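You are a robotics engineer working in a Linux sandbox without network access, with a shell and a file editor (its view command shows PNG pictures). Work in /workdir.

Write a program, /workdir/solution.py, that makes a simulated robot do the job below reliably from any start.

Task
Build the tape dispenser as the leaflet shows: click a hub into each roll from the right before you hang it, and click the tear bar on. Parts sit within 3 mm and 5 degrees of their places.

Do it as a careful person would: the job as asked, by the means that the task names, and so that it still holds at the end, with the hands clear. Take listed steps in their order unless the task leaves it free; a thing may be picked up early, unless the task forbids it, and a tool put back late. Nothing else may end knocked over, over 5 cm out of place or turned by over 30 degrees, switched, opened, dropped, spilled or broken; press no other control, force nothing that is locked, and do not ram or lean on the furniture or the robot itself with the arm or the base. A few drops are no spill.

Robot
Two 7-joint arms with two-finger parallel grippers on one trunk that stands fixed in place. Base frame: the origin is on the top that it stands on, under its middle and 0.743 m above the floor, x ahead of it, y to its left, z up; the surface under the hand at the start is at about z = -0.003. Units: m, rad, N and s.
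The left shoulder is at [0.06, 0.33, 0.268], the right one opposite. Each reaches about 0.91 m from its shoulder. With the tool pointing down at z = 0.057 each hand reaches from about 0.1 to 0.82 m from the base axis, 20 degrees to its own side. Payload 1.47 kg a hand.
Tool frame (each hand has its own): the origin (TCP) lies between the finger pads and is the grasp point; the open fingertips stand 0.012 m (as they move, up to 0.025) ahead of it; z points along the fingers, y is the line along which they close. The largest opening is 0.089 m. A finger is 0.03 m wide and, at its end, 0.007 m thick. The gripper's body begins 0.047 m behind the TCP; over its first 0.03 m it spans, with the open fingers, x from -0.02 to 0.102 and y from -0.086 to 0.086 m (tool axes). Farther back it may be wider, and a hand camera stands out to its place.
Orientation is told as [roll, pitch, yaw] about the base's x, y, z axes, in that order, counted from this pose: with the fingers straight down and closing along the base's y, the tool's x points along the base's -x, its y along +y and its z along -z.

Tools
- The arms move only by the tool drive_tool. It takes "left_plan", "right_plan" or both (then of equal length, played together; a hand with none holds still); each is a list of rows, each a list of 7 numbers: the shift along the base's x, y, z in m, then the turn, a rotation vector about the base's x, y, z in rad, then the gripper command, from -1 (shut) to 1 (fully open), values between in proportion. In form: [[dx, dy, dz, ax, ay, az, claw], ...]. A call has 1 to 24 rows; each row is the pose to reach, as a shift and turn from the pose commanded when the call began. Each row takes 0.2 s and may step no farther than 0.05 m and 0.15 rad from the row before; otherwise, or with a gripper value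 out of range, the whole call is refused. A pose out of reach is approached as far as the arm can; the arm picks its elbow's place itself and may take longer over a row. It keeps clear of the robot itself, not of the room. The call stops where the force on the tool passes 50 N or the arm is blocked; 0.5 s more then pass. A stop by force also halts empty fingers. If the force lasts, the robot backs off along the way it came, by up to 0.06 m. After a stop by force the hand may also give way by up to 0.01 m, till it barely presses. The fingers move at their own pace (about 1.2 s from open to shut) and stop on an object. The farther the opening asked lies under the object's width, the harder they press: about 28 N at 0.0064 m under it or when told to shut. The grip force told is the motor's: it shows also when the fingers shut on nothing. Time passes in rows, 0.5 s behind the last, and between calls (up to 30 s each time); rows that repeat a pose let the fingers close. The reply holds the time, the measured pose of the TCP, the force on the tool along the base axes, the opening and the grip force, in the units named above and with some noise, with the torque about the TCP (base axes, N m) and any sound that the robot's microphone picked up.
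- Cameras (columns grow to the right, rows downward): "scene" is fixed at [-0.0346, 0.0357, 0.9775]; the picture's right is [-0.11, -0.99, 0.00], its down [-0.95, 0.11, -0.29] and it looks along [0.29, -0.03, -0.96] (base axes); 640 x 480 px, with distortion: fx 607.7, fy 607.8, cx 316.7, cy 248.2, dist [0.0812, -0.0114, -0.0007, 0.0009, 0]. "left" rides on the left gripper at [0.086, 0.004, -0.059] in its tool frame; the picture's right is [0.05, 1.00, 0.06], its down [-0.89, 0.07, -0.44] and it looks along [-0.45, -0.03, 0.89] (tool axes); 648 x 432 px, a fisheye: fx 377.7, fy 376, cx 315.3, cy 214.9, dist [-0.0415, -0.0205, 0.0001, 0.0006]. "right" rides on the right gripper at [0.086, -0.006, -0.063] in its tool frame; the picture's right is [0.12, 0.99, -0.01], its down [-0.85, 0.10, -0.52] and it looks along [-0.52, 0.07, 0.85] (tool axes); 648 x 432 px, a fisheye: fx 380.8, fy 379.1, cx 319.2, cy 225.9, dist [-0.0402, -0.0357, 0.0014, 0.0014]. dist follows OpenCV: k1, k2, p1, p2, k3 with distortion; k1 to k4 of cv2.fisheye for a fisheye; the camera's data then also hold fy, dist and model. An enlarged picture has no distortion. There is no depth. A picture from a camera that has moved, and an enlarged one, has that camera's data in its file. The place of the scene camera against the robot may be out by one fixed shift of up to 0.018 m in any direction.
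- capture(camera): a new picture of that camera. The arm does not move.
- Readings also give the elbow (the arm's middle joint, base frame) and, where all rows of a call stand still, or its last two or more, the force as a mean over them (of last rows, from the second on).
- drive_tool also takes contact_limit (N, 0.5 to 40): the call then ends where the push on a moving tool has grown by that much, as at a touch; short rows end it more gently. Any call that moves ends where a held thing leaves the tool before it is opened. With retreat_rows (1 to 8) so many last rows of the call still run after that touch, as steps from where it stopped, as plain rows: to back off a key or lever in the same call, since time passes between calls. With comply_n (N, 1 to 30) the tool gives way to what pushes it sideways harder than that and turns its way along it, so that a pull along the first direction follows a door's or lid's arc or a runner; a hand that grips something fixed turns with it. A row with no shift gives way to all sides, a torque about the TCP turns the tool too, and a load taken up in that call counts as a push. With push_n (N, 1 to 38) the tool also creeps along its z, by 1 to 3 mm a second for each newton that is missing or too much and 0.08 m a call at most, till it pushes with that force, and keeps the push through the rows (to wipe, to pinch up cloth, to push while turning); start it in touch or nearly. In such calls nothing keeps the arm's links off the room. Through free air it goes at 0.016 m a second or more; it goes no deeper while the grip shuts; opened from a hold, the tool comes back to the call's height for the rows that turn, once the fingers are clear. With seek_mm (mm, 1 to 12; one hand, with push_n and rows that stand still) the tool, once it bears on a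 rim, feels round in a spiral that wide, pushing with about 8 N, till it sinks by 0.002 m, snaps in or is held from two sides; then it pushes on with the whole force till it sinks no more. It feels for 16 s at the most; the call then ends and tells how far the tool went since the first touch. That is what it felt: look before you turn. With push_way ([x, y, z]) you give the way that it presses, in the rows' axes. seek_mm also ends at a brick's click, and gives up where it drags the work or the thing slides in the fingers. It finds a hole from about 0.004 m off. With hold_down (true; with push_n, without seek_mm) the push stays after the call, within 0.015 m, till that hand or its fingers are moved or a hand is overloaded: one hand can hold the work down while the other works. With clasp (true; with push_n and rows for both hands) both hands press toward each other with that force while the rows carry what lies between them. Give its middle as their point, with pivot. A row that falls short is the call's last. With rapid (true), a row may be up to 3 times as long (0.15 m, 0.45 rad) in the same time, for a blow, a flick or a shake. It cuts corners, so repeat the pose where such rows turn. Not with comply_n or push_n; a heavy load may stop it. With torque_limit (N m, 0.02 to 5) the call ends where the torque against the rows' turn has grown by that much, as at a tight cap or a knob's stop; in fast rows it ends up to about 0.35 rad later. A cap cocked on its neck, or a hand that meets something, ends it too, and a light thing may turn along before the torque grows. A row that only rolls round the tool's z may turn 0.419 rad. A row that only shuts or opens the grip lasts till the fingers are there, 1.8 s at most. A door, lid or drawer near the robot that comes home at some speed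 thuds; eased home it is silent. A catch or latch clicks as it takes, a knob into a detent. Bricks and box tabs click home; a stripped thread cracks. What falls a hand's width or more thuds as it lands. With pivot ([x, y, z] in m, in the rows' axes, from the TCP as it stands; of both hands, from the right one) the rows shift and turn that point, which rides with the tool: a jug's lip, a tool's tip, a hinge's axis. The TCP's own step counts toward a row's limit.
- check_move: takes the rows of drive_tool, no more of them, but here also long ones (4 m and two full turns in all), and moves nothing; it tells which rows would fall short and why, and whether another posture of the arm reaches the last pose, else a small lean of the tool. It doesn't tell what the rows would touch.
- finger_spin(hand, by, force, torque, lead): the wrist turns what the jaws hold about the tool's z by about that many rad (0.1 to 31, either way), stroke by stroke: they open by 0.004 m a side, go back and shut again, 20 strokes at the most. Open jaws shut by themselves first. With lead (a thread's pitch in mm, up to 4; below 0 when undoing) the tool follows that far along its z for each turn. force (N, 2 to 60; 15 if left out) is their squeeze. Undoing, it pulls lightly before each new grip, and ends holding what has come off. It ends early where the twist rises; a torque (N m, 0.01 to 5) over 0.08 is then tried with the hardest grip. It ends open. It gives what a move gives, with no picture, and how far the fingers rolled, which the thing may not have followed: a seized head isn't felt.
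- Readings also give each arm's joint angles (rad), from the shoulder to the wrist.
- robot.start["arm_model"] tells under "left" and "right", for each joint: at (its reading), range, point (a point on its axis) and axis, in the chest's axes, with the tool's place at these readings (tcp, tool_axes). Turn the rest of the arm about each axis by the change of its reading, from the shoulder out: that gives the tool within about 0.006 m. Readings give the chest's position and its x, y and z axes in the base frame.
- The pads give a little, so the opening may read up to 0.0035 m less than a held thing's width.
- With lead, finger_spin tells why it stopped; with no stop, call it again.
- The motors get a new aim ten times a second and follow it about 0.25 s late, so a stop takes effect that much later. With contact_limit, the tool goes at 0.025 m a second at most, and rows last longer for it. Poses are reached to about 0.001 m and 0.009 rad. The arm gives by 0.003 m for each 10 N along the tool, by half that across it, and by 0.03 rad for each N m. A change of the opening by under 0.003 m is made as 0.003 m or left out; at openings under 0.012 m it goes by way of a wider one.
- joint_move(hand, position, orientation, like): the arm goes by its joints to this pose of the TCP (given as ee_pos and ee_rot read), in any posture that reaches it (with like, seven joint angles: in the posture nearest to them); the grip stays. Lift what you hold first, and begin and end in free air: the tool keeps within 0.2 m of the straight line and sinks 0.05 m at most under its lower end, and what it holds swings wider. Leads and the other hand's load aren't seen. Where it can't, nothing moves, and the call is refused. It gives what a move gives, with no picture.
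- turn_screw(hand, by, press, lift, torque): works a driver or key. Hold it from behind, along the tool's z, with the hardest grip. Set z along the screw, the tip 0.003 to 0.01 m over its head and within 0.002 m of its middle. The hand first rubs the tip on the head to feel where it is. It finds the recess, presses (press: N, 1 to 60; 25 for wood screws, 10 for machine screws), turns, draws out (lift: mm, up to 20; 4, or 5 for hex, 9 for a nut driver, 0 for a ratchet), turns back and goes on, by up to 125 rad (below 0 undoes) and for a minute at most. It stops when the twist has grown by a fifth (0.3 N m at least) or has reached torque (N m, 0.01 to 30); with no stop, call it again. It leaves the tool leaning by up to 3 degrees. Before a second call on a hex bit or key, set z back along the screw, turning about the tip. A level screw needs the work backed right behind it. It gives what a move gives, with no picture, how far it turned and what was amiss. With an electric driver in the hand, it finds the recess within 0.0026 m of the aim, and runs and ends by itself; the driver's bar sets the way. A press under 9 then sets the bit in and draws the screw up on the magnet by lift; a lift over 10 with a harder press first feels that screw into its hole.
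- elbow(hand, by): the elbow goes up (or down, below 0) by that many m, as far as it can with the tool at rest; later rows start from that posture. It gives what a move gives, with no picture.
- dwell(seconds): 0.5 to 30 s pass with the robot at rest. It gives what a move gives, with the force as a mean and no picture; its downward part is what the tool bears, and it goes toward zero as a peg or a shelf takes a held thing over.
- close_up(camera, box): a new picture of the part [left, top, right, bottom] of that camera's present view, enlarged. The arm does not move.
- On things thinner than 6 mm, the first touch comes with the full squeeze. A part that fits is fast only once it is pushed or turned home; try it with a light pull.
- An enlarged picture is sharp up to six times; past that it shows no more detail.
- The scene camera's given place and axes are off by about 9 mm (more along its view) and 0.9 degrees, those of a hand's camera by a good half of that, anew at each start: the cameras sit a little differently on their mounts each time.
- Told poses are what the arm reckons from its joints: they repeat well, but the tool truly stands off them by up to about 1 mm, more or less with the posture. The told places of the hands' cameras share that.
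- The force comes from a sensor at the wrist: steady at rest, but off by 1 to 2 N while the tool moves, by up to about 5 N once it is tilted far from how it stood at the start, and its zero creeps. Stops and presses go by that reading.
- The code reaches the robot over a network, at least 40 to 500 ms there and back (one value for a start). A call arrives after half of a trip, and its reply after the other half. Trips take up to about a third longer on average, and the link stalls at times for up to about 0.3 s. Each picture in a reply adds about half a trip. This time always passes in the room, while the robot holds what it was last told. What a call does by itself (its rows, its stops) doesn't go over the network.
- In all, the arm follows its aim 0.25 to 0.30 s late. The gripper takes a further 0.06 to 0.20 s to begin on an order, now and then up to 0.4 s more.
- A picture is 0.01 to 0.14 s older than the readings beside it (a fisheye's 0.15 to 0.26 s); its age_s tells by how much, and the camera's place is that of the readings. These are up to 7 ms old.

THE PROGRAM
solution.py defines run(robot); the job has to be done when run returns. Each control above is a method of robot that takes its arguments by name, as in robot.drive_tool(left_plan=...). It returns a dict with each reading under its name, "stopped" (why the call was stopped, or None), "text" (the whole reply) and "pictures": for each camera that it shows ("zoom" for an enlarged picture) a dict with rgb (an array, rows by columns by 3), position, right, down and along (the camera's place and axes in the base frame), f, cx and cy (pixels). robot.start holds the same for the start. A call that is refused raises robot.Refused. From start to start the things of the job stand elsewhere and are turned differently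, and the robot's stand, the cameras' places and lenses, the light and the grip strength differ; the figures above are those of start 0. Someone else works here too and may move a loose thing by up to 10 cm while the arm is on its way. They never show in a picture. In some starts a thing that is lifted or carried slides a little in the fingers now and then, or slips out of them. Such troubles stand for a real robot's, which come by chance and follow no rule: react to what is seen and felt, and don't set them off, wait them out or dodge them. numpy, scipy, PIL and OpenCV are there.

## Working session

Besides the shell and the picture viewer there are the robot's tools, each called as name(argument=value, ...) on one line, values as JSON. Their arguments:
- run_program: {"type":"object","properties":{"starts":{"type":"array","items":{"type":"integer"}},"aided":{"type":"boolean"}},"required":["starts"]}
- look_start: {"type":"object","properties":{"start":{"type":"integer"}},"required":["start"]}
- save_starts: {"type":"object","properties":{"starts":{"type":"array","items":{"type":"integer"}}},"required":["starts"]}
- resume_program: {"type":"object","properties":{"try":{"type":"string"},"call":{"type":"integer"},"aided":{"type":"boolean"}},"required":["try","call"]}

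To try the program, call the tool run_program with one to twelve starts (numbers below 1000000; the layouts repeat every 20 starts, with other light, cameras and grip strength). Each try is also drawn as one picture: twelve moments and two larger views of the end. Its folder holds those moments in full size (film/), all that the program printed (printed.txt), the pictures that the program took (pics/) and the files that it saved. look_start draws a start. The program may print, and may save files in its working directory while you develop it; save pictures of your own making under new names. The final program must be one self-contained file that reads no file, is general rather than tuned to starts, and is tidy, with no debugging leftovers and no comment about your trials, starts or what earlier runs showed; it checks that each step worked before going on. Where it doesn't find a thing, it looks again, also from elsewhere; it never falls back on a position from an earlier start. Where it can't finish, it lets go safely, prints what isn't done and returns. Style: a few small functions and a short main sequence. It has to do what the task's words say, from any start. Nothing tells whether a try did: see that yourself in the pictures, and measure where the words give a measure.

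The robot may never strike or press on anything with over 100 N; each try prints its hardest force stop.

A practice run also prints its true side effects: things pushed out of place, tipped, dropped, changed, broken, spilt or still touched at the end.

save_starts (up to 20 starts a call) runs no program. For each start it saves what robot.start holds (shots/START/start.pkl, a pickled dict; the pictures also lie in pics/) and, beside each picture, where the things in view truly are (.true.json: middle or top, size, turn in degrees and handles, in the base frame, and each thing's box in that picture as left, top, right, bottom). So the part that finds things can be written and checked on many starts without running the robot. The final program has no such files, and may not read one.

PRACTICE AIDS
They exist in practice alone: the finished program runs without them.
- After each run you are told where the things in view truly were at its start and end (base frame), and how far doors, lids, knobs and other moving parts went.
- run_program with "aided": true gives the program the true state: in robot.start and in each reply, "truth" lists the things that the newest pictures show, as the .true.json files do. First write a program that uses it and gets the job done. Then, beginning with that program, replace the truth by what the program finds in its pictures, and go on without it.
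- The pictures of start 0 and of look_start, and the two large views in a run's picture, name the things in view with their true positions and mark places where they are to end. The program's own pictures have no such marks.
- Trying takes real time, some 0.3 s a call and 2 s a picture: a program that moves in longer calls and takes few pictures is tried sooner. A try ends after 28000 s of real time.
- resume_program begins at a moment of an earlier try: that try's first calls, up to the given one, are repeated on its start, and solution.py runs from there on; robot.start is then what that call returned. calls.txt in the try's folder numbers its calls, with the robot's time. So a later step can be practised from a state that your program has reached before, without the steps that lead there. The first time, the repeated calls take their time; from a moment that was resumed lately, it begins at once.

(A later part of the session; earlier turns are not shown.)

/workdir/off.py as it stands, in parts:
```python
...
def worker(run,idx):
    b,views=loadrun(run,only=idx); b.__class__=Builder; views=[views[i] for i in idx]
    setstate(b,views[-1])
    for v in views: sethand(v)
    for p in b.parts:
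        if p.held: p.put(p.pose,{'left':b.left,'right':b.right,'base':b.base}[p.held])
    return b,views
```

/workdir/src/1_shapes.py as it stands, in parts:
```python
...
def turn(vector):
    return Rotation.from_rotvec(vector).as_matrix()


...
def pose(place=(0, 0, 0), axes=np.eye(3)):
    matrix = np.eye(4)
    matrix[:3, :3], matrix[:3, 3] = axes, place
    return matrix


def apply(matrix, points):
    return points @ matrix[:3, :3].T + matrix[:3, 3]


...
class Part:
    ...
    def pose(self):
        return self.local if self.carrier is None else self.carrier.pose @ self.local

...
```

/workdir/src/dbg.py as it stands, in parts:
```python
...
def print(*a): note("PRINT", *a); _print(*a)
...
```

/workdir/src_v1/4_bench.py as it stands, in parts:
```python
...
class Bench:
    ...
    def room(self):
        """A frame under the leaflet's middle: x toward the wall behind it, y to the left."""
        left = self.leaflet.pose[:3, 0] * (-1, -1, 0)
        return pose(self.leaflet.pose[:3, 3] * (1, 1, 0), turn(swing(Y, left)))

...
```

```bash
cd /workdir; cat src/6_handling.py src/7_job.py src/dbg.py; cat off.py ed.py mont.py
```

```text
# ---------------------------------------------------------------- handling

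class Worker(Planner):
    """Keeps track of the parts, takes them up and sets them down."""

    def survey(self):
        """Calibrates the cameras, finds the things on the table and reads the leaflet."""
        views, shift = [], -0.015 * (len(self.tried) % 4) * X
        self.tried.append(pose(shift))
        for hand in sorted(self.hands, key=lambda hand: hand.side * hand.pose[1, 3]):
            hand.sweep([raised(hand.aim, excess(0.3, hand.aim[2, 3]))])
            for x, y, pitch in ((0.36, 0.04, 0.05), (0.31, 0.12, 0.4), (0.36, 0.26, 0.4)):
                hand.sweep([pose(shift + (x, hand.side * y, 0.3), turn(Y * pitch) @ turn(Z * hand.side * y) @ DOWN)])
                views.append(hand.photo())
            calibrate(hand, views[-3:])
        self.find_leaflet(views)
        self.measure_kit(views, self.find_base(views, np.arange(0, 2 * pi, 0.07), (0.96, 1.04), 0.03))
        for hand in self.hands:
            self.travel(hand, self.vantage(hand, apply(self.room, np.array([-0.26, 0.27 * hand.side, 0]))))
            views.append(hand.photo())
        for kind in dict.fromkeys(part.kind for part in self.parts):
            self.find(kind, views, (0.31, 0), (0.29, 0.56))
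        return self.read_leaflet(views)

    def look_round(self, place):
        """Pictures of a place on the table from two sides."""
        hand, views = self.left if (inv(self.room) @ pose(place))[1, 3] > 0 else self.right, []
        if self.carried_by(hand):
            hand = hand.mate
        for _ in range(2):
            before = (hand.aim @ hand.mount)[:3, 3]
            self.travel(hand, self.vantage(hand, place, lambda tool: 20 * excess(0.12, norm((tool @ hand.mount)[:3, 3] - before))))
            views.append(hand.photo())
        return views

    def seek(self, kind):
        """The parts of a kind that are not built in. Looks for missing ones, ever farther afield."""
        places = [part.last_place * (1, 1, 0) for part in self.spare(kind) if part.pose is None and part.last_place is not None]
        places += list(apply(self.room, grid((-0.26, -0.42, -0.12), (0.27, -0.27, 0), [0])))
        for place in places:
            if all(part.pose is not None for part in self.spare(kind)):
                break
            views = self.look_round(place)
            for part in self.known(self.base, self.leaflet):
                if part.carrier is None and norm(part.pose[:2, 3] - place[:2]) < 0.15 and not self.confirm(part, views):
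                    part.lose()
            for floor, each in product((3, BASE_HEIGHT), dict.fromkeys([kind] + [part.kind for part in self.parts])):
                self.find(each, views, place, (0.22, 0.22), floor)
        parts = [part for part in self.spare(kind) if part.pose is not None]
        if not parts:
            raise Setback(f"no {kind.name} is to be found")
        return ([part for part in parts if part.carrier is not None]
                or [part for part in parts if norm((part.pose - self.base.pose)[:2, 3]) < 0.1] or parts)

    def check_hold(self, part, views):
        """Sees how a part sits in the fingers now, for it may have slid or dropped out."""
        tool, views = part.carrier.pose, sorted(views, key=lambda view: view.hand is part.carrier)
        turns = [(tool @ pose(axes=turn(Y * angle)) @ part.sized(part.local))[:3, :3] for angle in span(0.5, 0.04)]
        spots = apply(tool, part.local[:3, 3] + grid(span(0.022, 0.002), [0], span(0.022, 0.002)))
        slid = [rigid(trial) for _, trial in search(views, part.kind, turns, spots, 0.002, 3)]
        same, other = (self.best_fit(part, [self.guess(part, trial) for trial in trials], views)
                       for trials in ([part.pose], slid + [raised(part.pose, -0.006)]))
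        score, place = other if other[0] > same[0] + 0.05 else same
        note("hold", part.name, same[0], other[0], (inv(tool) @ place - part.local)[:3, 3] * 1000, rotvec(rigid(inv(tool) @ place)[:3, :3] @ part.local[:3, :3].T), (inv(tool) @ place)[:3, 3] * 1000)
        if score < 0.7 * FOUND:
            part.grip = None
            raise Setback(f"the {part.name} is not in the hand as it should be")
        part.update(place)

    def sight(self, part, views):
        """Brings the pose of a part up to date, or finds that it has been moved."""
        if part.carrier in self.hands:
            self.check_hold(part, views)
        elif not self.confirm(part, views):
            if part is self.base:
                self.withdraw()
                yaws = np.arctan2(part.pose[1, 0], part.pose[0, 0]) + span(0.8, 0.07)
                part.update(self.find_base(self.look_round(part.pose[:3, 3]), yaws, [part.scale]))
            else:
                part.lose()
            raise Setback(f"the {part.name} is not where it was")

    def grasp(self, hand, part, grip):
        """Brings the open fingers down round a part, from just clear of it, and closes them."""
        hold = grip.tool(part.scale)
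        hand.jaws(grip.opening(part.scale))
        hand.settle(part.pose @ part.standoff(grip, 0.004))
        hand.move(part.pose @ hold, step=0.004, contact_limit=6)
        if norm((hand.pose - part.pose @ hold)[:3, 3]) > 0.004:
            hand.move(part.pose @ part.standoff(grip, 0.012), step=0.01)
            raise Setback(f"something is in the way of the {part.name}")
        hand.jaws(0)
        if abs(hand.opening + MM - grip.width * self.unit) > 0.004:
            hand.jaws(max(grip.opening(part.scale), hand.opening + 0.006))
            raise Setback(f"the {part.name} is not between the fingers")
        local = inv(hand.pose) @ part.pose
        squared = turn(swing(local[:3, :3] @ grip.closing, Y)) @ local[:3, :3]
        part.put(hand.pose @ pose(local[:3, 3] * (1, 0, 1), squared), hand)
        part.grip = grip

    def pick(self, options):
        """Takes up a part in the best of these ways, looking at it twice on the way down."""
        tool, hand, part, grip = self.choose(options)
        part.put(tool @ inv(grip.tool(part.scale)))
        above = self.aloft(hand, part.pose @ part.standoff(grip, 0.012))
        hand.claw = 1.0
        self.travel(hand, min((above @ pose(Y * shift) for shift in (0.06, -0.06)),
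                              key=lambda aside: hand.strain(aside) + self.crowding(hand, aside)), then=[tool])
        views = [hand.portrait(part)]
        self.sight(part, views)
        hand.go(above, part.pose @ part.standoff(grip, 0.012))
        self.sight(part, views + [hand.portrait(part)])
        self.grasp(hand, part, grip)
        part.source = hand.pose
        hand.go(raised(hand.aim, 0.025), step=0.01)
        return part

    def hand_over(self, part, seat):
        giver, taker = part.carrier, part.carrier.mate
        _, grip = min(self.passings(giver, part, inv(part.local), giver.opening, seat), key=lambda option: option[0])
        taker.jaws(grip.opening(part.scale) + 0.02)
        self.meet(part, part.standoff(grip, 0.025))
        views = [giver.portrait(part), taker.portrait(part)]
        self.sight(part, views)
        self.compare([part], views)
        self.grasp(taker, part, grip)
        giver.jaws(giver.opening + 0.008)
        self.withdraw()

    def take(self, kind, hands, seat=None):
        """Gets a part of this kind into one of these hands, in a grip that is fit for setting it in."""
        parts = self.seek(kind)
        part = parts[0]
        if part.carrier is None:
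            part = self.pick([option for each in product(hands, parts) for option in self.takings(*each, seat)])
        if part.grip in kind.passing_grips:
            self.hand_over(part, seat)
        return part

    def put_back(self, part):
        """Sets a part down gently where it was taken from."""
        hand = part.carrier
        self.travel(hand, raised(part.source, 0.05))
        hand.move(raised(part.source, -0.01), step=0.003, contact_limit=5)
        hand.jaws(hand.opening + 0.01)
        part.lose()
        self.withdraw()

    def recover(self):
        """After a setback: notes what has been dropped, and sets down what is held amiss."""
        for hand in self.hands:
            for part in self.carried_by(hand):
                hand.jaws(0)
                if hand.opening < 0.003:
                    part.lose()
                    hand.jaws(WIDE_OPEN)
        self.withdraw()
        for part in self.parts:
            if part.carrier in self.hands and part.grip is None:
                self.put_back(part)


# ---------------------------------------------------------------- building

class Builder(Worker):
    """Joins the parts."""

    def seat(self, place):
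        return pose(np.array(place) * self.unit)

    def look_at(self, hand, target, part):
        """Pictures of a part and what it goes into, from both cameras; this hand's comes last."""
        middle = (2 * target.pose + part.pose)[:3, 3] / 3
        return [each.photo(middle, target.kind.shape.radius + 0.04) for each in (hand.mate, hand)]

    def insert(self, part, target, seat, outward):
        """Lines a held part up with its seat on the target, and slides it in by feel."""
        hand, hover = part.carrier, part.kind.entry * self.unit + 0.005

        def tool(out):
            return target.pose @ pose(outward * out) @ seat @ inv(part.local)

        def short():
            return (inv(target.pose) @ part.pose - seat)[:3, 3] @ outward

        for _ in range(4):
            views = self.look_at(hand, target, part)
            self.sight(part, views)
            self.sight(target, views)
            self.compare([target, part], views)
            off = inv(hand.pose) @ tool(hover + 0.01)
            note("off", off[:3, 3] * 1000, rotvec(off[:3, :3]))
            if norm(off[:3, 3]) < 0.003 and norm(rotvec(off[:3, :3])) < 0.05:
                break
            hand.go(tool(max(short(), hover + 0.01)), step=0.02)
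            hand.go(tool(hover + 0.01), step=0.005, contact_limit=8)
        hand.snapped = False
        hand.settle(tool(hover))
        hand.move(tool(-0.002), step=0.002, contact_limit=8)
        note("SHORT", part.name, (inv(target.pose) @ part.pose - seat)[:3, 3] * 1000)
        if short() > 0.0045:
            hand.drive([hand.aim] * 2, push_n=10, seek_mm=3, push_way=(target.pose[:3, :3] @ -outward).tolist())
            hand.aim = hand.pose
            note("SOUGHT", part.name, (inv(target.pose) @ part.pose - seat)[:3, 3] * 1000)
        if short() > 0.0045:
            hand.move(tool(hover + 0.01), step=0.005)
            raise Setback(f"the {part.name} does not go into its place")

    def press(self, hand, out):
        """Presses against the direction out, harder and harder, till it clicks; then eases off."""
        zero = hand.read("ft_force")

        def push():
            return (hand.read("ft_force") - zero) @ out

        for _ in range(30):
            step = pose(-out * min(3, (44 - push()) / 3.5) * MM)
            if hand.snapped or push() > 40 or not hand.drive([step @ hand.aim] * 2):
                break
        note("CLICK", hand.snapped, push())
        for _ in range(6):
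            if push() > 2.5:
                hand.move(hand.pose, step=0.005)
        return hand.snapped

    def press_on_face(self, hand, part, outward, face, straddle):
        """Lets go of a part and presses it home with the fingers, set this far apart, on its face."""
        out = part.pose[:3, :3] @ outward
        tips = apply(inv(part.local), grid((-0.015, 0.015), [0], [fingertip(straddle)]))
        hand.jaws(hand.opening + 0.011)
        hand.go(pose(out * (face * self.unit + 0.006 - (tips @ outward).min())) @ hand.pose, step=0.005)
        hand.jaws(straddle)
        return self.press(hand, out)

    def inspect(self, hand, part):
        """Checks that a part that was let go of sits in its seat on the base."""
        views, seat = self.look_at(hand, self.base, part), part.local
        self.confirm(self.base, views)
        seated = agreement(self.compare([self.base], views)[part])
        elsewhere = agreement(self.compare([self.base, part], views)[part])
        off = inv(seat) @ part.local
        askew = norm(swing(X, off[:3, 0]) if part.kind.round else rotvec(off[:3, :3]))
        amiss = norm(off[:3, 3]) > 3 * MM or askew > np.radians(5)
        note("INSPECT", part.name, seated, elsewhere, off[:3, 3] * 1000, np.degrees(askew))
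        if seated < 0.75 * FOUND or amiss and elsewhere > seated + 0.1:
            part.put(part.pose)
            raise Setback(f"the {part.name} does not sit in its place")
        part.local = seat

    def set_in(self, kind, place):
        """Takes a part of this kind to its place on the base."""
        part = self.take(kind, self.hands, self.base.pose @ self.seat(place))
        hand = part.carrier
        tool, seat = self.choose(
            self.seatings(hand, part, inv(part.local), hand.opening + 0.01, self.base.pose @ self.seat(place)))
        seat = inv(self.base.pose) @ seat
        self.travel(hand, self.aloft(hand, tool), then=[tool], watched=True)
        self.insert(part, self.base, seat, Z)
        fast = kind is not BAR or self.press(hand, Z) or self.press_on_face(hand, part, Z, BAR_TOP, 0.007)
        hand.jaws(part.grip.width * self.unit + 0.01)
        part.put(self.base.pose @ seat, self.base if fast else None)
        if not fast:
            raise Setback(f"the {part.name} has not clicked")
        hand.move(hand.aim @ BACK, step=0.02)
        hand.jaws(WIDE_OPEN)
        self.inspect(hand, part)

    def click_hub_into(self, kind, place):
        """Holds a roll in the hand that will hang it at this place, and presses a hub in with the other."""
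        (roll,), hubs, seat = self.seek(kind), self.seek(HUB), self.base.pose @ self.seat(place)
        if roll.carrier is None and roll.pose[:3, 0] @ self.room[:3, 1] < 0:
            roll.put(roll.pose @ HALF_TURN)
        holder = min(self.hands, key=lambda hand: cheapest(self.takings(hand, roll, seat))
                     + min(cheapest(self.takings(hand.mate, hub)) for hub in hubs))
        self.take(kind, [holder], seat)
        hub, hand = self.take(HUB, [holder.mate]), holder.mate
        facing = pose(axes=turn(X * 2.6 * hand.side * np.sign(roll.local[0, 0])))
        start = self.seat((HUB_HOME + 9, 0, 0)) @ facing
        self.meet(hub, inv(pose(X * 0.05) @ start) @ inv(roll.local), lambda place: 10 * excess(0.3, place[2, 0]))
        self.insert(hub, roll, start, X)
        if not self.press_on_face(hand, hub, X, HUB_FLANGE, 0.016):
            hand.jaws(0)
            hub.put(roll.pose @ self.seat((HUB_HOME, 0, 0)) @ facing, hand)
            hand.move(pose(roll.pose[:3, 0] * 0.05) @ hand.aim, step=0.005)
            roll.local = roll.local @ HALF_TURN
            raise Setback("the hub does not click in from this side")
        self.parts.remove(hub)
        roll.kind = WITH_HUB[kind]
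        hand.jaws(0.03)
        self.withdraw()
        hand.jaws(WIDE_OPEN)

    def attempt(self, step, *arguments):
        """Does a step, and after a setback goes on from whatever state things are in."""
        self.tried = []
        for count in range(TRIES):
            try:
                if count and self.room is not None:
                    self.recover()
                return step(*arguments)
            except (Setback, self.left.robot.Refused) as setback:
                print(f"Setback: {setback}.")
        raise Setback("too many setbacks")

    def finish(self):
        """Sets down whatever is still held, and takes the hands clear."""
        for part in self.parts:
            part.grip = None
        self.recover()
        for hand in self.hands:
            self.park(hand, [hand.mate.aim], always=True)


def run(robot):
    builder = Builder(robot)
    steps = [("the survey and all after it",)]
    try:
        rolls = builder.attempt(builder.survey)
        steps = [(f"side plate {k + 1}", builder.set_in, PLATE, (x, SLOT_Y, 27.5)) for k, x in enumerate(SLOTS)]
        steps += [("guide roller", builder.set_in, ROLLER, (0, FORK_Y, 22.2)),
                  ("tear bar", builder.set_in, BAR, (0, PIN_Y, 14.5))]
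        for roll, x in zip(rolls, (-45.8, 40.8)):
            steps += [(f"hub of the {roll.name}", builder.click_hub_into, roll, (x, SLOT_Y, 51)),
                      (roll.name, builder.set_in, WITH_HUB[roll], (x, SLOT_Y, 51))]
        while steps:
            note("STEP", steps[0][0])
            builder.attempt(*steps[0][1:])
            steps.pop(0)
        print("The tape dispenser is built.")
    except Setback:
        print("Not done:", ", ".join(step[0] for step in steps))
    if builder.room is not None:
        with suppress(Setback):
            builder.attempt(builder.finish)


# ================= development only
import pickle, time, traceback
LOGF = []; KEYS = set()
T0 = time.time()
def fmt(v):
    if isinstance(v, (float, np.floating)): return f"{round(float(v), 3 if abs(v) < 1 else 2 if abs(v) < 10 else 1):g}"
    if isinstance(v, (np.ndarray, list, tuple)): return "[" + " ".join(fmt(x) for x in v) + "]"
    return str(v)
def note(*a): LOGF.append(" ".join(fmt(v) for v in a).replace(".000 ", " ").replace(".000]", "]"))
class Spy:
    def __init__(s, robot): s.r = robot; s.start = robot.start; s.Refused = robot.Refused; s.n = 0
    def __getattr__(s, name):
        def call(**k):
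            s.n += 1
            rep = getattr(s.r, name)(**k)
            if name == "drive_tool":
                h = "left" if "left_plan" in k else "right"
                extra = [l[:150] for l in rep["text"].splitlines() if not l.startswith(("t:", "left_", "right_", "chest", "left joints", "right joints"))]
                new = set(rep) - KEYS; KEYS.update(new)
                if new: note('KEYS', str({k: rep[k] for k in new if k not in ('text', 'pictures')})[:600])
                note(f"  #{s.n}", h[0], rep["t"], np.array(rep[h + "_ee_pos"]) * 1000, rep[h + "_ee_rot"], "F", str(rep[h + "_ft_force"]), "w", rep[h + "_width"] * 1000,
                     "q", str(np.round(rep[h + "_joint angles"], 1).tolist()), {a: b for a, b in k.items() if "plan" not in a} or "", *extra)
            elif name == "elbow": note(f"  #{s.n} elbow", k["hand"], rep[k["hand"] + "_elbow"])
            return rep
        return call
VIEWS = []
_init = View.__init__
def _spy_init(self, picture, hand):
    _init(self, picture, hand)
    self.index = len(VIEWS)
    state = [(p.name, [k.shape for k in [BASE,LEAFLET,PLATE,ROLLER,BAR,HUB,YELLOW,SILVER,*WITH_HUB.values()]].index(p.kind.shape), p.scale, p.pose, p.carrier and p.carrier.name) for p in [BENCH[0].base, BENCH[0].leaflet, *BENCH[0].parts]] if BENCH else None
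    VIEWS.append(dict(pic={k: v for k, v in picture.items() if k != "rgb"}, hand=hand.name, told=hand.told_mount, mount=hand.mount, opening=hand.opening, state=state, balance=hand.balance, room=BENCH[0].room, grippers=self.grippers, call=getattr(hand.robot, "n", 0)))
    note("  view", self.index, hand.name)
View.__init__ = _spy_init
BENCH = []
_binit = Bench.__init__
def _spy_bench(self, robot): _binit(self, robot); BENCH[:] = [self]
Bench.__init__ = _spy_bench
_run, _print = run, print
def print(*a): note("PRINT", *a); _print(*a)
def run(robot):
    try: _run(Spy(robot))
    except Exception as e: note(traceback.format_exc()); _print('EXC', repr(e)[:200])
    finally:
        for p in [BENCH[0].base, *BENCH[0].parts]:
            if p.pose is not None: note("END", p.name, p.pose[:3, 3] * 1000, p.pose[:3, 0], p.scale)
        open("log.txt", "w").write("\n".join(LOGF) + "\n"); pickle.dump(VIEWS, open("views.pkl", "wb"))
        _print("real", round(time.time() - T0), "cpu", round(time.process_time()))
"""offline harness"""
import os; os.environ['OMP_NUM_THREADS']='1'; os.environ['OPENBLAS_NUM_THREADS']='1'
import glob,pickle,json,sys,time,types
import numpy as np, cv2
cv2.setNumThreads(1)
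np.set_printoptions(precision=3,suppress=True,linewidth=200)
src=''.join(open(f).read() for f in sorted(glob.glob('/workdir/src/[1-9]_*.py')))
open('/tmp/sol_off.py','w').write(src)
sys.path.insert(0,'/tmp')
import sol_off as S
from sol_off import *
from mont import mont
def fmt(v):
    if isinstance(v,(float,np.floating)): return f"{v:.3f}"
    if isinstance(v,(np.ndarray,list,tuple)): return "["+" ".join(fmt(x) for x in v)+"]"
    return str(v)
QUIET=[False]
S.note=lambda *a: None if QUIET[0] else print(' '.join(fmt(v) for v in a))
class FakeRobot:
    def __init__(s,n): s.start=pickle.load(open(f'/workdir/shots/{n%20}/start.pkl','rb'))
def truth(n):
    T={}
    for f in glob.glob(f'/workdir/shots/{n}/pics/*.true.json'):
        for t in json.load(open(f))['things']: T[(t['name'],tuple(t['centre']) if 'centre' in t else None)]=t
    return list(T.values())
def loadrun(run,told=False,only=None):
    n=int(run.split('start')[1]); b=Bench(FakeRobot(n))
    V=pickle.load(open(f'/workdir/runs/{run}/views.pkl','rb'))
    files=sorted(glob.glob(f'/workdir/runs/{run}/pics/*zoom.png'))
    views=[]
    for i,(v,f) in enumerate(zip(V,files)):
        h=b.left if v['hand']=='left' else b.right
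        h.told_mount=v['told']; h.balance=v.get('balance',1.0); h.mount=v['told'] if told else v['mount']
        if only is not None and i not in only: views.append(None); continue
        h.reply=dict(h.reply); h.reply[h.name+'_width']=v['opening']
        w=View(dict(v['pic'],rgb=cv2.imread(f)[...,::-1]),h); w.grippers=v.get('grippers') or [apply(w.tool,gripper(round(v['opening']/MM)).triangles)]; w.rec=v; w.index=i
        views.append(w)
    return b,views
def setstate(b,view):
    K=[BASE,LEAFLET,PLATE,ROLLER,BAR,HUB,YELLOW,SILVER,*WITH_HUB.values()]; P=[]
    for name,k,scale,po,carrier in view.rec['state']: p=Part(K[k]); p.scale=scale; p.put(po); p.held=carrier; P.append(p)
    b.base,b.leaflet,*b.parts=P; b.room=view.rec.get('room')
def draw(view,items,up=1,screens=None):
    """items: (shape,to_camera)"""
    im=np.uint8(np.clip(view.image,0,255))[...,::-1].copy()
    im=np.uint8(255*(im/255)**0.7)
    if up!=1: im=cv2.resize(im,None,fx=up,fy=up,interpolation=cv2.INTER_CUBIC)
    for shape,tc in items:
        _,px,nr,rim=outline(view,shape,tc,np.zeros((0,3,3)) if screens is None else screens)
        for p,n,r in zip(px,nr,rim):
            q=(p+.5)*up-.5
            cv2.circle(im,tuple(np.int32(q*16)),10,(0,255,0) if r else (255,0,255),-1,cv2.LINE_AA,4)
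    return im
def drawall(b,view,up=1):
    return draw(view,[(p.kind.shape,view.from_world@p.sized()) for p in b.known()],up)
def load6(n):
    import dat
    L,T=dat.load(f'006_start{n}'); b=Bench(FakeRobot(n)); views=[]
    for e in L:
        h=b.left if e['hand']=='left' else b.right
        h.reply=dict(h.reply); h.reply[h.name+'_width']=e['width']
        w=View(e['pic'],h); w.grippers=[apply(w.tool,gripper(round(e['width']/MM)).triangles)]; w.tag=e['tag']; w.width=e['width']; views.append(w)
    return b,views
def true_scale(T): return np.mean([x['size'][2]/.162 for x in T if 'roller' in x['name']]+[x['size'][0]/.18 for x in T if 'base' in x['name']]+[x['size'][0]/.15 for x in T if 'bar' in x['name']])
def show(b,view,part,size=440,refit=True,pad=25):
    g=b.guess(part); shape=part.kind.shape
    if refit: b.fit({part:g},[view])
    others=[apply(t.sized(),t.kind.shape.triangles) for t in b.known(part)]
    s=Sight(view,part.kind,Guess(view.from_world,0,0),g,pose(),apply(view.from_world,np.vstack(view.grippers+others))); tc=s.to_camera()
    sc=agreement(s.support())
    ch,px,nr,rim=outline(view,shape,tc,s.screens)
    allpx=view.pixels(apply(tc,shape.corners)); lo,hi=allpx.min(0)-pad,allpx.max(0)+pad; k=size/(hi-lo).max(); lo=(lo+hi)/2-size/k/2
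    im=cv2.warpAffine(np.uint8(255*(view.image[...,::-1]/255)**0.7),np.array([[k,0,-lo[0]*k],[0,k,-lo[1]*k]]),(size,size),flags=cv2.INTER_CUBIC)
    if len(ch):
        off,cl=view.edges_near(px,nr,4); close=(abs(off)<max(1.0,0.8*MM*view.focal/norm(tc[:3,3])))&(cl>0.15)
        col=view.mask(part.kind.colour)[view.cells(px-2.5*nr)]|shape.trim[ch]
        for p,r,c,o in zip(px,rim,close,col):
            cv2.circle(im,tuple(np.int32((p-lo)*k*16)),20 if r else 6,((0,255,0) if o else (255,128,0)) if c else (0,255,255),-1,cv2.LINE_AA,4)
    cv2.putText(im,f'v{view.index} {sc:.2f}',(5,size-8),0,0.6,(255,255,255),2)
    return im
def nearest(b,view,name):
    return min([p for p in b.known() if name in p.name],key=lambda p:norm(view.pixels(apply(view.from_world,p.pose[:3,3]))-view.size/2))
def shows(items,cols=3,size=440,refit=True,pad=25):
    ims=[]
    for run,i,name in items:
        n=len(glob.glob(f'/workdir/runs/{run}/pics/*zoom.png')); i%=n
        b,views=loadrun(run,only=[i]); setstate(b,views[i])
        part=[p for p in b.parts if p.held in('left','right')][0] if name=='held' else nearest(b,views[i],name)
        ims.append(show(b,views[i],part,size,refit,pad))
    mont(ims,cols,'/workdir/v/a.png',1)
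def sethand(view):
    h=view.hand; h.reply=dict(h.reply); h.reply[h.name+'_ee_pos']=view.tool[:3,3]; h.reply[h.name+'_ee_rot']=Rotation.from_matrix(view.tool[:3,:3]@DOWN).as_euler('xyz'); h.reply[h.name+'_width']=view.rec['opening']
def worker(run,idx):
    b,views=loadrun(run,only=idx); b.__class__=Builder; views=[views[i] for i in idx]
    setstate(b,views[-1])
    for v in views: sethand(v)
    for p in b.parts:
        if p.held: p.put(p.pose,{'left':b.left,'right':b.right,'base':b.base}[p.held])
    return b,views
def sub(f,a,b):
    f='/workdir/src/'+f if '/' not in f else f
    s=open(f).read(); assert s.count(a)==1,(f,a,s.count(a)); open(f,'w').write(s.replace(a,b))
def between(f,a,e,new):
    f='/workdir/src/'+f if '/' not in f else f
    s=open(f).read(); assert s.count(a)==1,(f,a,s.count(a)); i=s.index(a); j=s.index(e,i+len(a)) if e else len(s); open(f,'w').write(s[:i]+new+s[j:])
import cv2,numpy as np,sys
def mont(files,cols,out,scale=1.0,labels=None):
    ims=[]
    for i,f in enumerate(files):
        im=cv2.imread(f) if isinstance(f,str) else f.copy()
        if scale!=1: im=cv2.resize(im,None,fx=scale,fy=scale,interpolation=cv2.INTER_AREA if scale<1 else cv2.INTER_CUBIC)
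        cv2.putText(im,str(labels[i] if labels else i),(5,18),0,0.6,(0,255,255),2)
        ims.append(im)
    h=max(i.shape[0] for i in ims);w=max(i.shape[1] for i in ims)
    rows=(len(ims)+cols-1)//cols
    M=np.zeros((rows*h,cols*w,3),np.uint8)
    for k,im in enumerate(ims):
        M[k//cols*h:k//cols*h+im.shape[0],k%cols*w:k%cols*w+im.shape[1]]=im
    cv2.imwrite(out,M)
if __name__=='__main__':
    mont(sys.argv[4:],int(sys.argv[2]),sys.argv[1],float(sys.argv[3]),[f.split('/')[-1][:-4] for f in sys.argv[4:]])
```

```bash
cd /workdir; ls runs/021_start9 runs/021_start9/film | head -50; grep -n -i -E "leant|blocked|press" runs/021_start*/log.txt | cut -c1-330 | head -20; grep -v "  view" runs/021_start9/log.txt | sed -n 1,200p | grep -n -E "^  #|STEP|chose|PRINT|found" | cut -c1-220 | tail -60
```

```text
runs/021_start9:
calls.txt
film
film.png
log.txt
pics
printed.txt
solution.py
views.pkl

runs/021_start9/film:
00_0s.png
01_13s.png
02_20s.png
03_41s.png
04_77s.png
05_91s.png
06_96s.png
07_107s.png
08_113s.png
09_129s.png
10_136s.png
11_150s.png
runs/021_start9/log.txt:53:KEYS {'stopped in row 10 (right hand)': 'the arm was blocked (forearm on something outside); the commanded pose is now the measured one', 'the right forearm leant on something, up to 21 N': '', 'stops so far': 1}
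runs/021_start9/log.txt:54:  #22 r 77.2 [239.8 -113.4 273.3] [-0.134 0.288 -0.717] F [0.1, 0.3, 0.2] w 88.8 q [0.6, -0.5, 0.1, 2.4, 0.3, 1.5, -1.9]  the right forearm leant on something, up to 21 N stops so far: 1 stopped in row 10 (right hand): the arm was blocked (forearm on something outside); the commanded pose is now the me
runs/021_start9/log.txt:55:PRINT Setback: the right hand did not arrive: stopped in row 10 (right hand): the arm was blocked (forearm on something outside); the commanded pose is now the measured one.
runs/021_start9/log.txt:57:KEYS {'the right forearm leant on something, up to 6 N': ''}
runs/021_start9/log.txt:58:  #23 l 81.5 [431.2 218.3 216.3] [0.056 -0.005 2.48] F [-0.1, 0.4, -0.2] w 88.8 q [-0.3, -0.3, 0.6, 2.3, 0.2, 1.1, -0.6]  the right forearm leant on something, up to 6 N stops so far: 1
runs/021_start9/log.txt:72:KEYS {'stopped in row 3 (right hand)': 'the arm was blocked (forearm on something outside); the commanded pose is now the measured one', 'hardest press of base, trunk or arm so far': '35 N', 'the right forearm leant on something, up to 45 N': ''}
runs/021_start9/log.txt:73:  #34 r 100.9 [237.8 -113.6 269.4] [-0.145 0.288 -0.749] F [0.2, 0.3, 0.4] w 88.8 q [0.6, -0.5, 0.1, 2.4, 0.3, 1.5, -1.8]  the right forearm leant on something, up to 45 N hardest press of base, trunk or arm so far: 35 N stops so far: 2 stopped in row 3 (right hand): the arm was blocked (forearm on som
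runs/021_start9/log.txt:74:PRINT Setback: the right hand did not arrive: stopped in row 3 (right hand): the arm was blocked (forearm on something outside); the commanded pose is now the measured one.
runs/021_start9/log.txt:75:KEYS {'the right forearm leant on something, up to 7 N': ''}
runs/021_start9/log.txt:76:  #35 l 102.3 [419.8 179.4 64.5] [0 0.002 -2.11] F [0.1, 0.4, -0.5] w 77.6 q [-0.5, 0.1, 0.8, 2.5, -0.1, 0.6, 1.5]  the right forearm leant on something, up to 7 N hardest press of base, trunk or arm so far: 35 N stops so far: 2
runs/021_start9/log.txt:77:KEYS {'the right forearm leant on something, up to 9 N': ''}
runs/021_start9/log.txt:78:  #36 l 103.9 [419.8 179.6 169] [0 0.002 -2.11] F [0.0, 0.5, -0.6] w 77.6 q [-0.4, -0.3, 0.8, 2.4, 0.2, 0.9, 1.2]  the right forearm leant on something, up to 9 N hardest press of base, trunk or arm so far: 35 N stops so far: 2
runs/021_start9/log.txt:80:KEYS {'the right forearm leant on something, up to 38 N': ''}
runs/021_start9/log.txt:81:  #37 r 105.5 [238.1 -112.8 267.9] [-0.145 0.286 -0.757] F [0.5, 0.1, 0.0] w 88.8 q [0.6, -0.5, 0.1, 2.4, 0.3, 1.5, -1.8]  the right forearm leant on something, up to 38 N hardest press of base, trunk or arm so far: 35 N stops so far: 3 stopped in row 3 (right hand): the arm was blocked (forearm on som
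runs/021_start9/log.txt:82:PRINT Setback: the right hand did not arrive: stopped in row 3 (right hand): the arm was blocked (forearm on something outside); the commanded pose is now the measured one.
runs/021_start9/log.txt:83:KEYS {'the right forearm leant on something, up to 5 N': ''}
runs/021_start9/log.txt:84:  #38 l 106.9 [419.8 179.5 168.8] [0 0.002 -2.11] F [-0.2, 0.4, -0.4] w 77.6 q [-0.4, -0.3, 0.8, 2.4, 0.2, 0.9, 1.2]  the right forearm leant on something, up to 5 N hardest press of base, trunk or arm so far: 35 N stops so far: 3
runs/021_start9/log.txt:86:KEYS {'the right forearm leant on something, up to 46 N': ''}
runs/021_start9/log.txt:87:  #39 r 108.6 [236.4 -112.5 265.8] [-0.154 0.284 -0.782] F [0.4, 0.2, 0.2] w 88.8 q [0.6, -0.5, 0.1, 2.4, 0.3, 1.5, -1.8]  the right forearm leant on something, up to 46 N hardest press of base, trunk or arm so far: 41 N stops so far: 4 stopped in row 3 (right hand): the arm was blocked (forearm on som
runs/021_start9/log.txt:88:PRINT Setback: the right hand did not arrive: stopped in row 3 (right hand): the arm was blocked (forearm on something outside); the commanded pose is now the measured one.
51:  #24 l 85.2 [471.8 147.2 140.4] [0 0.005 -2.11] F [-0.1, 0.5, 0.0] w 88.8 q [-0.4, 0.1, 0.8, 2.2, -0.1, 0.8, 1.5]  stops so far: 1
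52:  #25 l 86.2 [471.7 147.3 140.4] [0 0.005 -2.11] F [0.0, 0.8, 0.1] w 88.8 q [-0.4, 0.1, 0.8, 2.2, -0.1, 0.8, 1.5]  stops so far: 1
54:  #27 l 88.6 [421 180.5 95.9] [-0.002 0.005 -2.11] F [0.0, 0.3, -0.1] w 88.8 q [-0.5, -0.1, 0.9, 2.5, 0.1, 0.7, 1.4]  stops so far: 1
56:  #29 l 90.5 [421.1 180.4 96.1] [0 0.005 -2.11] F [0.0, 0.3, -0.2] w 88.8 q [-0.5, -0.1, 0.9, 2.5, 0.1, 0.7, 1.4]  stops so far: 1
57:  #30 l 92 [420.1 179.7 87.8] [0 0.002 -2.11] F [-0.1, 0.3, -0.4] w 88.8 q [-0.5, -0.0, 0.9, 2.5, 0.0, 0.6, 1.4]  stops so far: 1
58:  #31 l 95.6 [420.4 180.3 39] [0 0.002 -2.11] F [-0.1, 0.4, 0.0] w 88.8 q [-0.4, 0.2, 0.8, 2.5, -0.3, 0.5, 1.6] {'contact_limit': 6} stops so far: 1
59:  #32 l 97.6 [420.5 180.3 39.3] [0 0.002 -2.11] F [0.1, 0.4, 0.4] w 77.6 q [-0.4, 0.2, 0.8, 2.5, -0.3, 0.5, 1.6]  stops so far: 1
60:  #33 l 99.2 [419.8 179.5 64.7] [0 0.002 -2.11] F [0.1, 0.6, -0.7] w 77.6 q [-0.5, 0.1, 0.8, 2.5, -0.1, 0.6, 1.5]  stops so far: 1
61:chose 0.146 [0.265 0.11 0.042] [0.001 -0.005 0] -2.59
63:  #34 r 100.9 [237.8 -113.6 269.4] [-0.145 0.288 -0.749] F [0.2, 0.3, 0.4] w 88.8 q [0.6, -0.5, 0.1, 2.4, 0.3, 1.5, -1.8]  the right forearm leant on something, up to 45 N hardest press of base, trunk or arm so far: 3
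64:PRINT Setback: the right hand did not arrive: stopped in row 3 (right hand): the arm was blocked (forearm on something outside); the commanded pose is now the measured one.
66:  #35 l 102.3 [419.8 179.4 64.5] [0 0.002 -2.11] F [0.1, 0.4, -0.5] w 77.6 q [-0.5, 0.1, 0.8, 2.5, -0.1, 0.6, 1.5]  the right forearm leant on something, up to 7 N hardest press of base, trunk or arm so far: 35 N stop
68:  #36 l 103.9 [419.8 179.6 169] [0 0.002 -2.11] F [0.0, 0.5, -0.6] w 77.6 q [-0.4, -0.3, 0.8, 2.4, 0.2, 0.9, 1.2]  the right forearm leant on something, up to 9 N hardest press of base, trunk or arm so far: 35 N stops
69:chose 0.153 [0.264 0.11 0.042] [-0.003 0.001 0] 0.547
71:  #37 r 105.5 [238.1 -112.8 267.9] [-0.145 0.286 -0.757] F [0.5, 0.1, 0.0] w 88.8 q [0.6, -0.5, 0.1, 2.4, 0.3, 1.5, -1.8]  the right forearm leant on something, up to 38 N hardest press of base, trunk or arm so far: 3
72:PRINT Setback: the right hand did not arrive: stopped in row 3 (right hand): the arm was blocked (forearm on something outside); the commanded pose is now the measured one.
74:  #38 l 106.9 [419.8 179.5 168.8] [0 0.002 -2.11] F [-0.2, 0.4, -0.4] w 77.6 q [-0.4, -0.3, 0.8, 2.4, 0.2, 0.9, 1.2]  the right forearm leant on something, up to 5 N hardest press of base, trunk or arm so far: 35 N st
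75:chose 0.146 [0.265 0.11 0.042] [0.001 -0.005 0] -2.59
77:  #39 r 108.6 [236.4 -112.5 265.8] [-0.154 0.284 -0.782] F [0.4, 0.2, 0.2] w 88.8 q [0.6, -0.5, 0.1, 2.4, 0.3, 1.5, -1.8]  the right forearm leant on something, up to 46 N hardest press of base, trunk or arm so far: 4
78:PRINT Setback: the right hand did not arrive: stopped in row 3 (right hand): the arm was blocked (forearm on something outside); the commanded pose is now the measured one.
79:  #40 l 110 [419.8 179.4 168.8] [0 0.002 -2.11] F [-0.1, 0.4, -0.5] w 77.6 q [-0.4, -0.3, 0.8, 2.4, 0.2, 0.9, 1.2]  the right forearm leant on something, up to 5 N hardest press of base, trunk or arm so far: 41 N stop
80:chose 0.153 [0.264 0.11 0.042] [-0.003 0.001 0] 0.547
82:  #41 r 111.6 [236.5 -112.4 265.3] [-0.155 0.283 -0.799] F [0.3, 0.5, 0.2] w 88.8 q [0.5, -0.5, 0.1, 2.4, 0.3, 1.5, -1.8]  the right forearm leant on something, up to 31 N hardest press of base, trunk or arm so far: 4
83:PRINT Setback: the right hand did not arrive: stopped in row 3 (right hand): the arm was blocked (forearm on something outside); the commanded pose is now the measured one.
84:  #42 l 113 [419.8 179.5 168.8] [0 0.002 -2.11] F [-0.1, 0.2, -0.5] w 77.6 q [-0.4, -0.3, 0.8, 2.4, 0.2, 0.9, 1.2]  the right forearm leant on something, up to 5 N hardest press of base, trunk or arm so far: 41 N stop
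85:chose 0.146 [0.265 0.11 0.042] [0.001 -0.005 0] -2.59
87:  #43 r 114.6 [236.5 -112.1 262.5] [-0.166 0.286 -0.834] F [0.3, -0.1, 0.5] w 88.8 q [0.5, -0.5, 0.1, 2.4, 0.3, 1.5, -1.8]  the right forearm leant on something, up to 58 N hardest press of base, trunk or arm so far: 
88:PRINT Setback: the right hand did not arrive: stopped in row 3 (right hand): the arm was blocked (forearm on something outside); the commanded pose is now the measured one.
89:  #44 l 116.1 [419.9 179.6 168.8] [0 0.002 -2.11] F [-0.2, 0.3, -0.5] w 77.6 q [-0.4, -0.3, 0.8, 2.4, 0.2, 0.9, 1.2]  hardest press of base, trunk or arm so far: 51 N stops so far: 6
90:chose 0.153 [0.264 0.11 0.042] [-0.003 0.001 0] 0.547
92:  #45 r 117.7 [235.4 -112.8 259.2] [-0.169 0.29 -0.85] F [0.3, 0.4, 0.4] w 88.8 q [0.5, -0.5, 0.1, 2.4, 0.3, 1.5, -1.8]  the right forearm leant on something, up to 43 N hardest press of base, trunk or arm so far: 51 
93:PRINT Setback: the right hand did not arrive: stopped in row 3 (right hand): the arm was blocked (forearm on something outside); the commanded pose is now the measured one.
94:  #46 l 119.1 [419.8 179.3 168.8] [0 0.002 -2.11] F [0.1, 0.5, -0.7] w 77.6 q [-0.4, -0.3, 0.8, 2.4, 0.2, 0.9, 1.2]  hardest press of base, trunk or arm so far: 51 N stops so far: 7
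95:chose 0.146 [0.265 0.11 0.042] [0.001 -0.005 0] -2.59
97:  #47 r 120.7 [235.3 -112.2 258.4] [-0.173 0.288 -0.869] F [0.5, 0.3, 0.8] w 88.8 q [0.5, -0.5, 0.1, 2.4, 0.3, 1.4, -1.8]  the right forearm leant on something, up to 29 N hardest press of base, trunk or arm so far: 5
98:PRINT Setback: the right hand did not arrive: stopped in row 3 (right hand): the arm was blocked (forearm on something outside); the commanded pose is now the measured one.
99:PRINT Not done: side plate 1, side plate 2, side plate 3, side plate 4, guide roller, tear bar, hub of the silver roll, silver roll, hub of the yellow roll, yellow roll
100:  #48 l 122.1 [419.8 179.5 168.8] [0 0.002 -2.11] F [0.1, 0.3, -0.8] w 77.6 q [-0.4, -0.3, 0.8, 2.4, 0.2, 0.9, 1.2]  hardest press of base, trunk or arm so far: 51 N stops so far: 8
101:  #49 l 123.9 [419.8 179.6 88.5] [0 0.002 -2.11] F [-0.1, 0.4, -0.5] w 77.6 q [-0.5, -0.0, 0.9, 2.5, 0.0, 0.6, 1.4]  hardest press of base, trunk or arm so far: 51 N stops so far: 8
103:  #50 l 128.7 [420 179.9 39.4] [0 0.002 -2.11] F [-0.9, 0.7, 0.8] w 77.6 q [-0.4, 0.2, 0.8, 2.5, -0.2, 0.5, 1.6] {'contact_limit': 5} hardest press of base, trunk or arm so far: 51 N stops so far: 8 stopped in row 20
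104:  #51 l 130.5 [420 179.9 39.4] [0 0.002 -2.11] F [-0.1, 0.3, -0.3] w 87.6 q [-0.4, 0.2, 0.8, 2.5, -0.2, 0.5, 1.6]  hardest press of base, trunk or arm so far: 51 N stops so far: 8
105:  #52 l 132.3 [419.8 179 109.2] [0 0.002 -2.11] F [-0.2, 0.6, -0.3] w 87.6 q [-0.4, -0.1, 0.8, 2.5, 0.1, 0.7, 1.3]  hardest press of base, trunk or arm so far: 51 N stops so far: 8
106:  #53 l 133.6 [419.3 179.4 140.8] [0 0.002 -2.11] F [-0.1, 0.4, -0.5] w 87.6 q [-0.4, -0.2, 0.8, 2.5, 0.2, 0.8, 1.3]  hardest press of base, trunk or arm so far: 51 N stops so far: 8
107:  #54 l 136.2 [289.9 290.1 213.4] [0.117 -0.393 -2.33] F [-0.2, 0.7, -0.5] w 87.6 q [-0.3, -0.7, 0.2, 2.7, 0.4, 1.4, 0.5]  hardest press of base, trunk or arm so far: 51 N stops so far: 8
109:  #55 r 137.8 [233.9 -112.7 255.9] [-0.182 0.288 -0.895] F [0.2, 0.1, 0.1] w 88.8 q [0.5, -0.5, 0.1, 2.5, 0.3, 1.4, -1.7]  the right forearm leant on something, up to 36 N hardest press of base, trunk or arm so far: 
110:PRINT Setback: the right hand did not arrive: stopped in row 3 (right hand): the arm was blocked (forearm on something outside); the commanded pose is now the measured one.
111:  #56 r 139.4 [233.3 -112.4 252.6] [-0.187 0.29 -0.923] F [0.1, 0.4, -0.1] w 88.8 q [0.5, -0.5, 0.1, 2.5, 0.3, 1.4, -1.7]  the right forearm leant on something, up to 43 N hardest press of base, trunk or arm so far: 
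112:PRINT Setback: the right hand did not arrive: stopped in row 3 (right hand): the arm was blocked (forearm on something outside); the commanded pose is now the measured one.
113:  #57 r 141 [232.1 -112.8 250.1] [-0.196 0.291 -0.941] F [0.4, 0.2, 0.1] w 88.8 q [0.5, -0.5, 0.1, 2.5, 0.3, 1.4, -1.7]  the right forearm leant on something, up to 43 N hardest press of base, trunk or arm so far: 51
114:PRINT Setback: the right hand did not arrive: stopped in row 3 (right hand): the arm was blocked; the commanded pose is now the measured one.
115:  #58 r 142.6 [231.4 -113.2 248.3] [-0.201 0.293 -0.956] F [0.1, 0.3, 0.3] w 88.8 q [0.5, -0.5, 0.1, 2.5, 0.3, 1.4, -1.7]  the right forearm leant on something, up to 45 N hardest press of base, trunk or arm so far: 
116:PRINT Setback: the right hand did not arrive: stopped in row 3 (right hand): the arm was blocked (forearm on something outside); the commanded pose is now the measured one.
118:  #59 r 144.2 [230.6 -113 246.6] [-0.208 0.295 -0.974] F [0.7, 0.5, 0.1] w 88.8 q [0.5, -0.6, 0.1, 2.5, 0.4, 1.4, -1.7]  the right forearm leant on something, up to 37 N hardest press of base, trunk or arm so far: 51
119:PRINT Setback: the right hand did not arrive: stopped in row 3 (right hand): the arm was blocked (forearm on something outside); the commanded pose is now the measured one.
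120:  #60 r 145.8 [229.6 -113 244.5] [-0.213 0.297 -0.992] F [0.5, 0.5, 0.2] w 88.8 q [0.5, -0.6, 0.1, 2.5, 0.4, 1.4, -1.7]  the right forearm leant on something, up to 37 N hardest press of base, trunk or arm so far: 51
121:PRINT Setback: the right hand did not arrive: stopped in row 3 (right hand): the arm was blocked (forearm on something outside); the commanded pose is now the measured one.
123:  #61 r 147.4 [228.8 -112.9 243.6] [-0.217 0.297 -1] F [0.4, 0.6, 0.3] w 88.8 q [0.5, -0.6, 0.1, 2.5, 0.4, 1.4, -1.7]  the right forearm leant on something, up to 39 N hardest press of base, trunk or arm so far: 51 N
124:PRINT Setback: the right hand did not arrive: stopped in row 3 (right hand): the arm was blocked (forearm on something outside); the commanded pose is now the measured one.
126:  #62 r 149.8 [227.8 -113.3 241] [-0.222 0.293 -1.02] F [0.5, 0.4, 0.7] w 88.8 q [0.4, -0.6, 0.2, 2.5, 0.4, 1.4, -1.7]  the right forearm leant on something, up to 42 N hardest press of base, trunk or arm so far: 51 
127:PRINT Setback: the right hand did not arrive: stopped in row 3 (right hand): the arm was blocked (forearm on something outside); the commanded pose is now the measured one.
```

```bash
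cd /workdir; sed -n 1,54p runs/021_start9/log.txt | grep -E "^  #|STEP|chose" | cut -c1-150 | tail -14
```

```text
  #4 r 4.6 [309.4 -119.7 300.3] [-0.051 0.394 -0.131] F [0.9, 0.3, 0.7] w 88.8 q [0.6, -0.2, -0.1, 2.1, 0.2, 1.7, -2.5] 
  #6 r 6.9 [359.9 -260 299.8] [-0.108 0.384 -0.281] F [0.3, 0.8, 0.7] w 88.8 q [0.4, -0.3, -0.2, 2.1, 0.0, 1.7, -2.7] 
  #8 l 9 [492.7 371.8 299.6] [0 -0.002 0] F [-0.1, 0.0, -0.4] w 88.8 q [-1.1, -0.3, 0.9, 2.0, 0.2, 1.3, 2.9] 
  #9 l 12.7 [453 273.2 300.1] [-0.015 -0.003 -1.86] F [0.1, -0.1, -0.1] w 88.8 q [-0.7, -0.4, 0.7, 2.1, 0.2, 1.3, 1.2] 
  #10 l 16.4 [413.8 173.9 300.1] [0.016 -0.025 2.56] F [0.2, 0.1, 0.0] w 88.8 q [-0.2, -0.3, 0.6, 2.1, 0.2, 1.4, -0.3] 
  #11 l 20 [374.3 75.3 300.3] [0.026 0.032 0.702] F [0.2, 0.2, 0.0] w 88.8 q [0.1, -0.3, 0.5, 2.1, 0.1, 1.3, -1.9] 
  #12 l 22 [359.5 39.8 300] [0.002 0.045 0.042] F [0.0, -0.2, 0.1] w 88.8 q [0.3, -0.2, 0.4, 2.0, 0.1, 1.3, -2.4] 
  #14 l 24.3 [309.8 120 299.9] [0.049 0.394 0.129] F [0.2, -0.1, 0.3] w 88.8 q [0.2, -0.3, 0.3, 2.1, 0.3, 1.7, -2.6] 
  #16 l 26.6 [359.4 260.7 299.9] [0.105 0.391 0.279] F [0.1, -0.1, -0.1] w 88.8 q [0.0, -0.2, 0.1, 2.1, 0.1, 1.7, -2.7] 
  #18 l 40.8 [390 290 293.1] [0 0.117 0.782] F [-0.2, 0.2, 0.1] w 88.8 q [-0.1, -0.4, 0.1, 2.3, 0.1, 1.4, -2.4] 
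  #20 r 44.1 [239.7 -79.9 293.7] [-0.189 0.389 -0.11] F [0.0, 0.5, 0.5] w 88.8 q [0.7, -0.3, 0.1, 2.1, 0.2, 1.7, -2.3] 
STEP side plate 1
chose 0.174 [0.42 0.178 0.04] [0.005 -0.001 0] 1.04
  #22 r 77.2 [239.8 -113.4 273.3] [-0.134 0.288 -0.717] F [0.1, 0.3, 0.2] w 88.8 q [0.6, -0.5, 0.1, 2.4, 0.3, 1.5, -1.9]  the right forearm leant on s
```

View /workdir/runs/021_start9/film/04_77s.png

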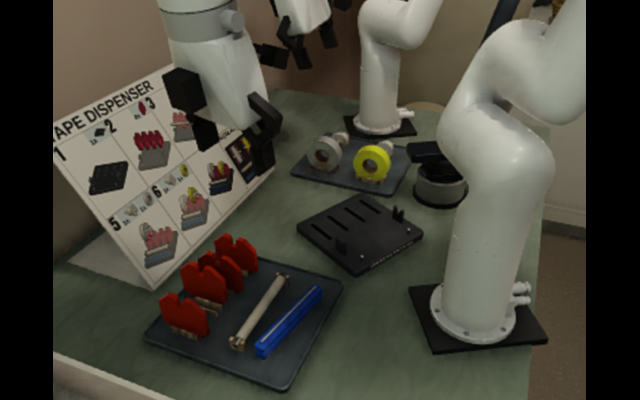

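```bash
cd /workdir; cat > t1.py <<'E'
from off import *
b,views=worker('021_start9',[7,8])
print('room',b.room[:3,3],np.degrees(np.arctan2(b.room[1,0],b.room[0,0])))
def fk(start,name,q):
    m=start['arm_model'][name]; P=np.array(m['point']);A=np.array(m['axis']);T=np.eye(4);out=[]
    for p,a,q0,q1 in zip(P,A,m['at'],q):
        out.append(apply(T,p)+start['chest position'])
        T=T@pose(p)@pose(axes=turn(a*(q1-q0)))@pose(-p)
    return np.array(out+[apply(T,np.array(m['tcp']))+start['chest position']])
st=b.right.robot.start
J=fk(st,'right',[0.6,-0.5,0.1,2.4,0.3,1.5,-1.9])
print(J); print(apply(inv(b.room),J))
J=fk(st,'right',[0.4,-0.6,0.2,2.5,0.4,1.4,-1.7]);print(J[3]); print(apply(inv(b.room),J)[3])
J=fk(st,'right',[0.7,-0.3,0.1,2.1,0.2,1.7,-2.3]);print(J[3]); print(apply(inv(b.room),J)[3])
print(st['right_elbow'],apply(inv(b.room),np.array(st['right_elbow'])))
E
python t1.py; ls shots/9/pics; python mont.py v/a.png 2 1 shots/9/pics/000_scene.png runs/021_start9/film/11_150s.png
```

```text
room [ 0.479 -0.066 -0.006] -31.40383739585641
[[ 0.06  -0.33   0.268]
 [ 0.06  -0.33   0.268]
 [-0.056 -0.409  0.525]
 [-0.021 -0.379  0.55 ]
 [ 0.25  -0.159  0.512]
 [ 0.25  -0.159  0.512]
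 [ 0.274 -0.111  0.401]
 [ 0.222 -0.105  0.261]]
[[-0.22  -0.444  0.274]
 [-0.22  -0.444  0.274]
 [-0.278 -0.572  0.532]
 [-0.264 -0.528  0.557]
 [-0.148 -0.199  0.518]
 [-0.148 -0.199  0.518]
 [-0.152 -0.145  0.408]
 [-0.199 -0.167  0.268]]
[-0.057 -0.368  0.539]
[-0.301 -0.538  0.545]
[ 0.028 -0.35   0.563]
[-0.237 -0.477  0.57 ]
[0.055, -0.3309, 0.566] [-0.224 -0.447  0.572]
000_left.json
000_left.png
000_left.true.json
000_right.json
000_right.png
000_right.true.json
000_scene.json
000_scene.png
000_scene.true.json
```

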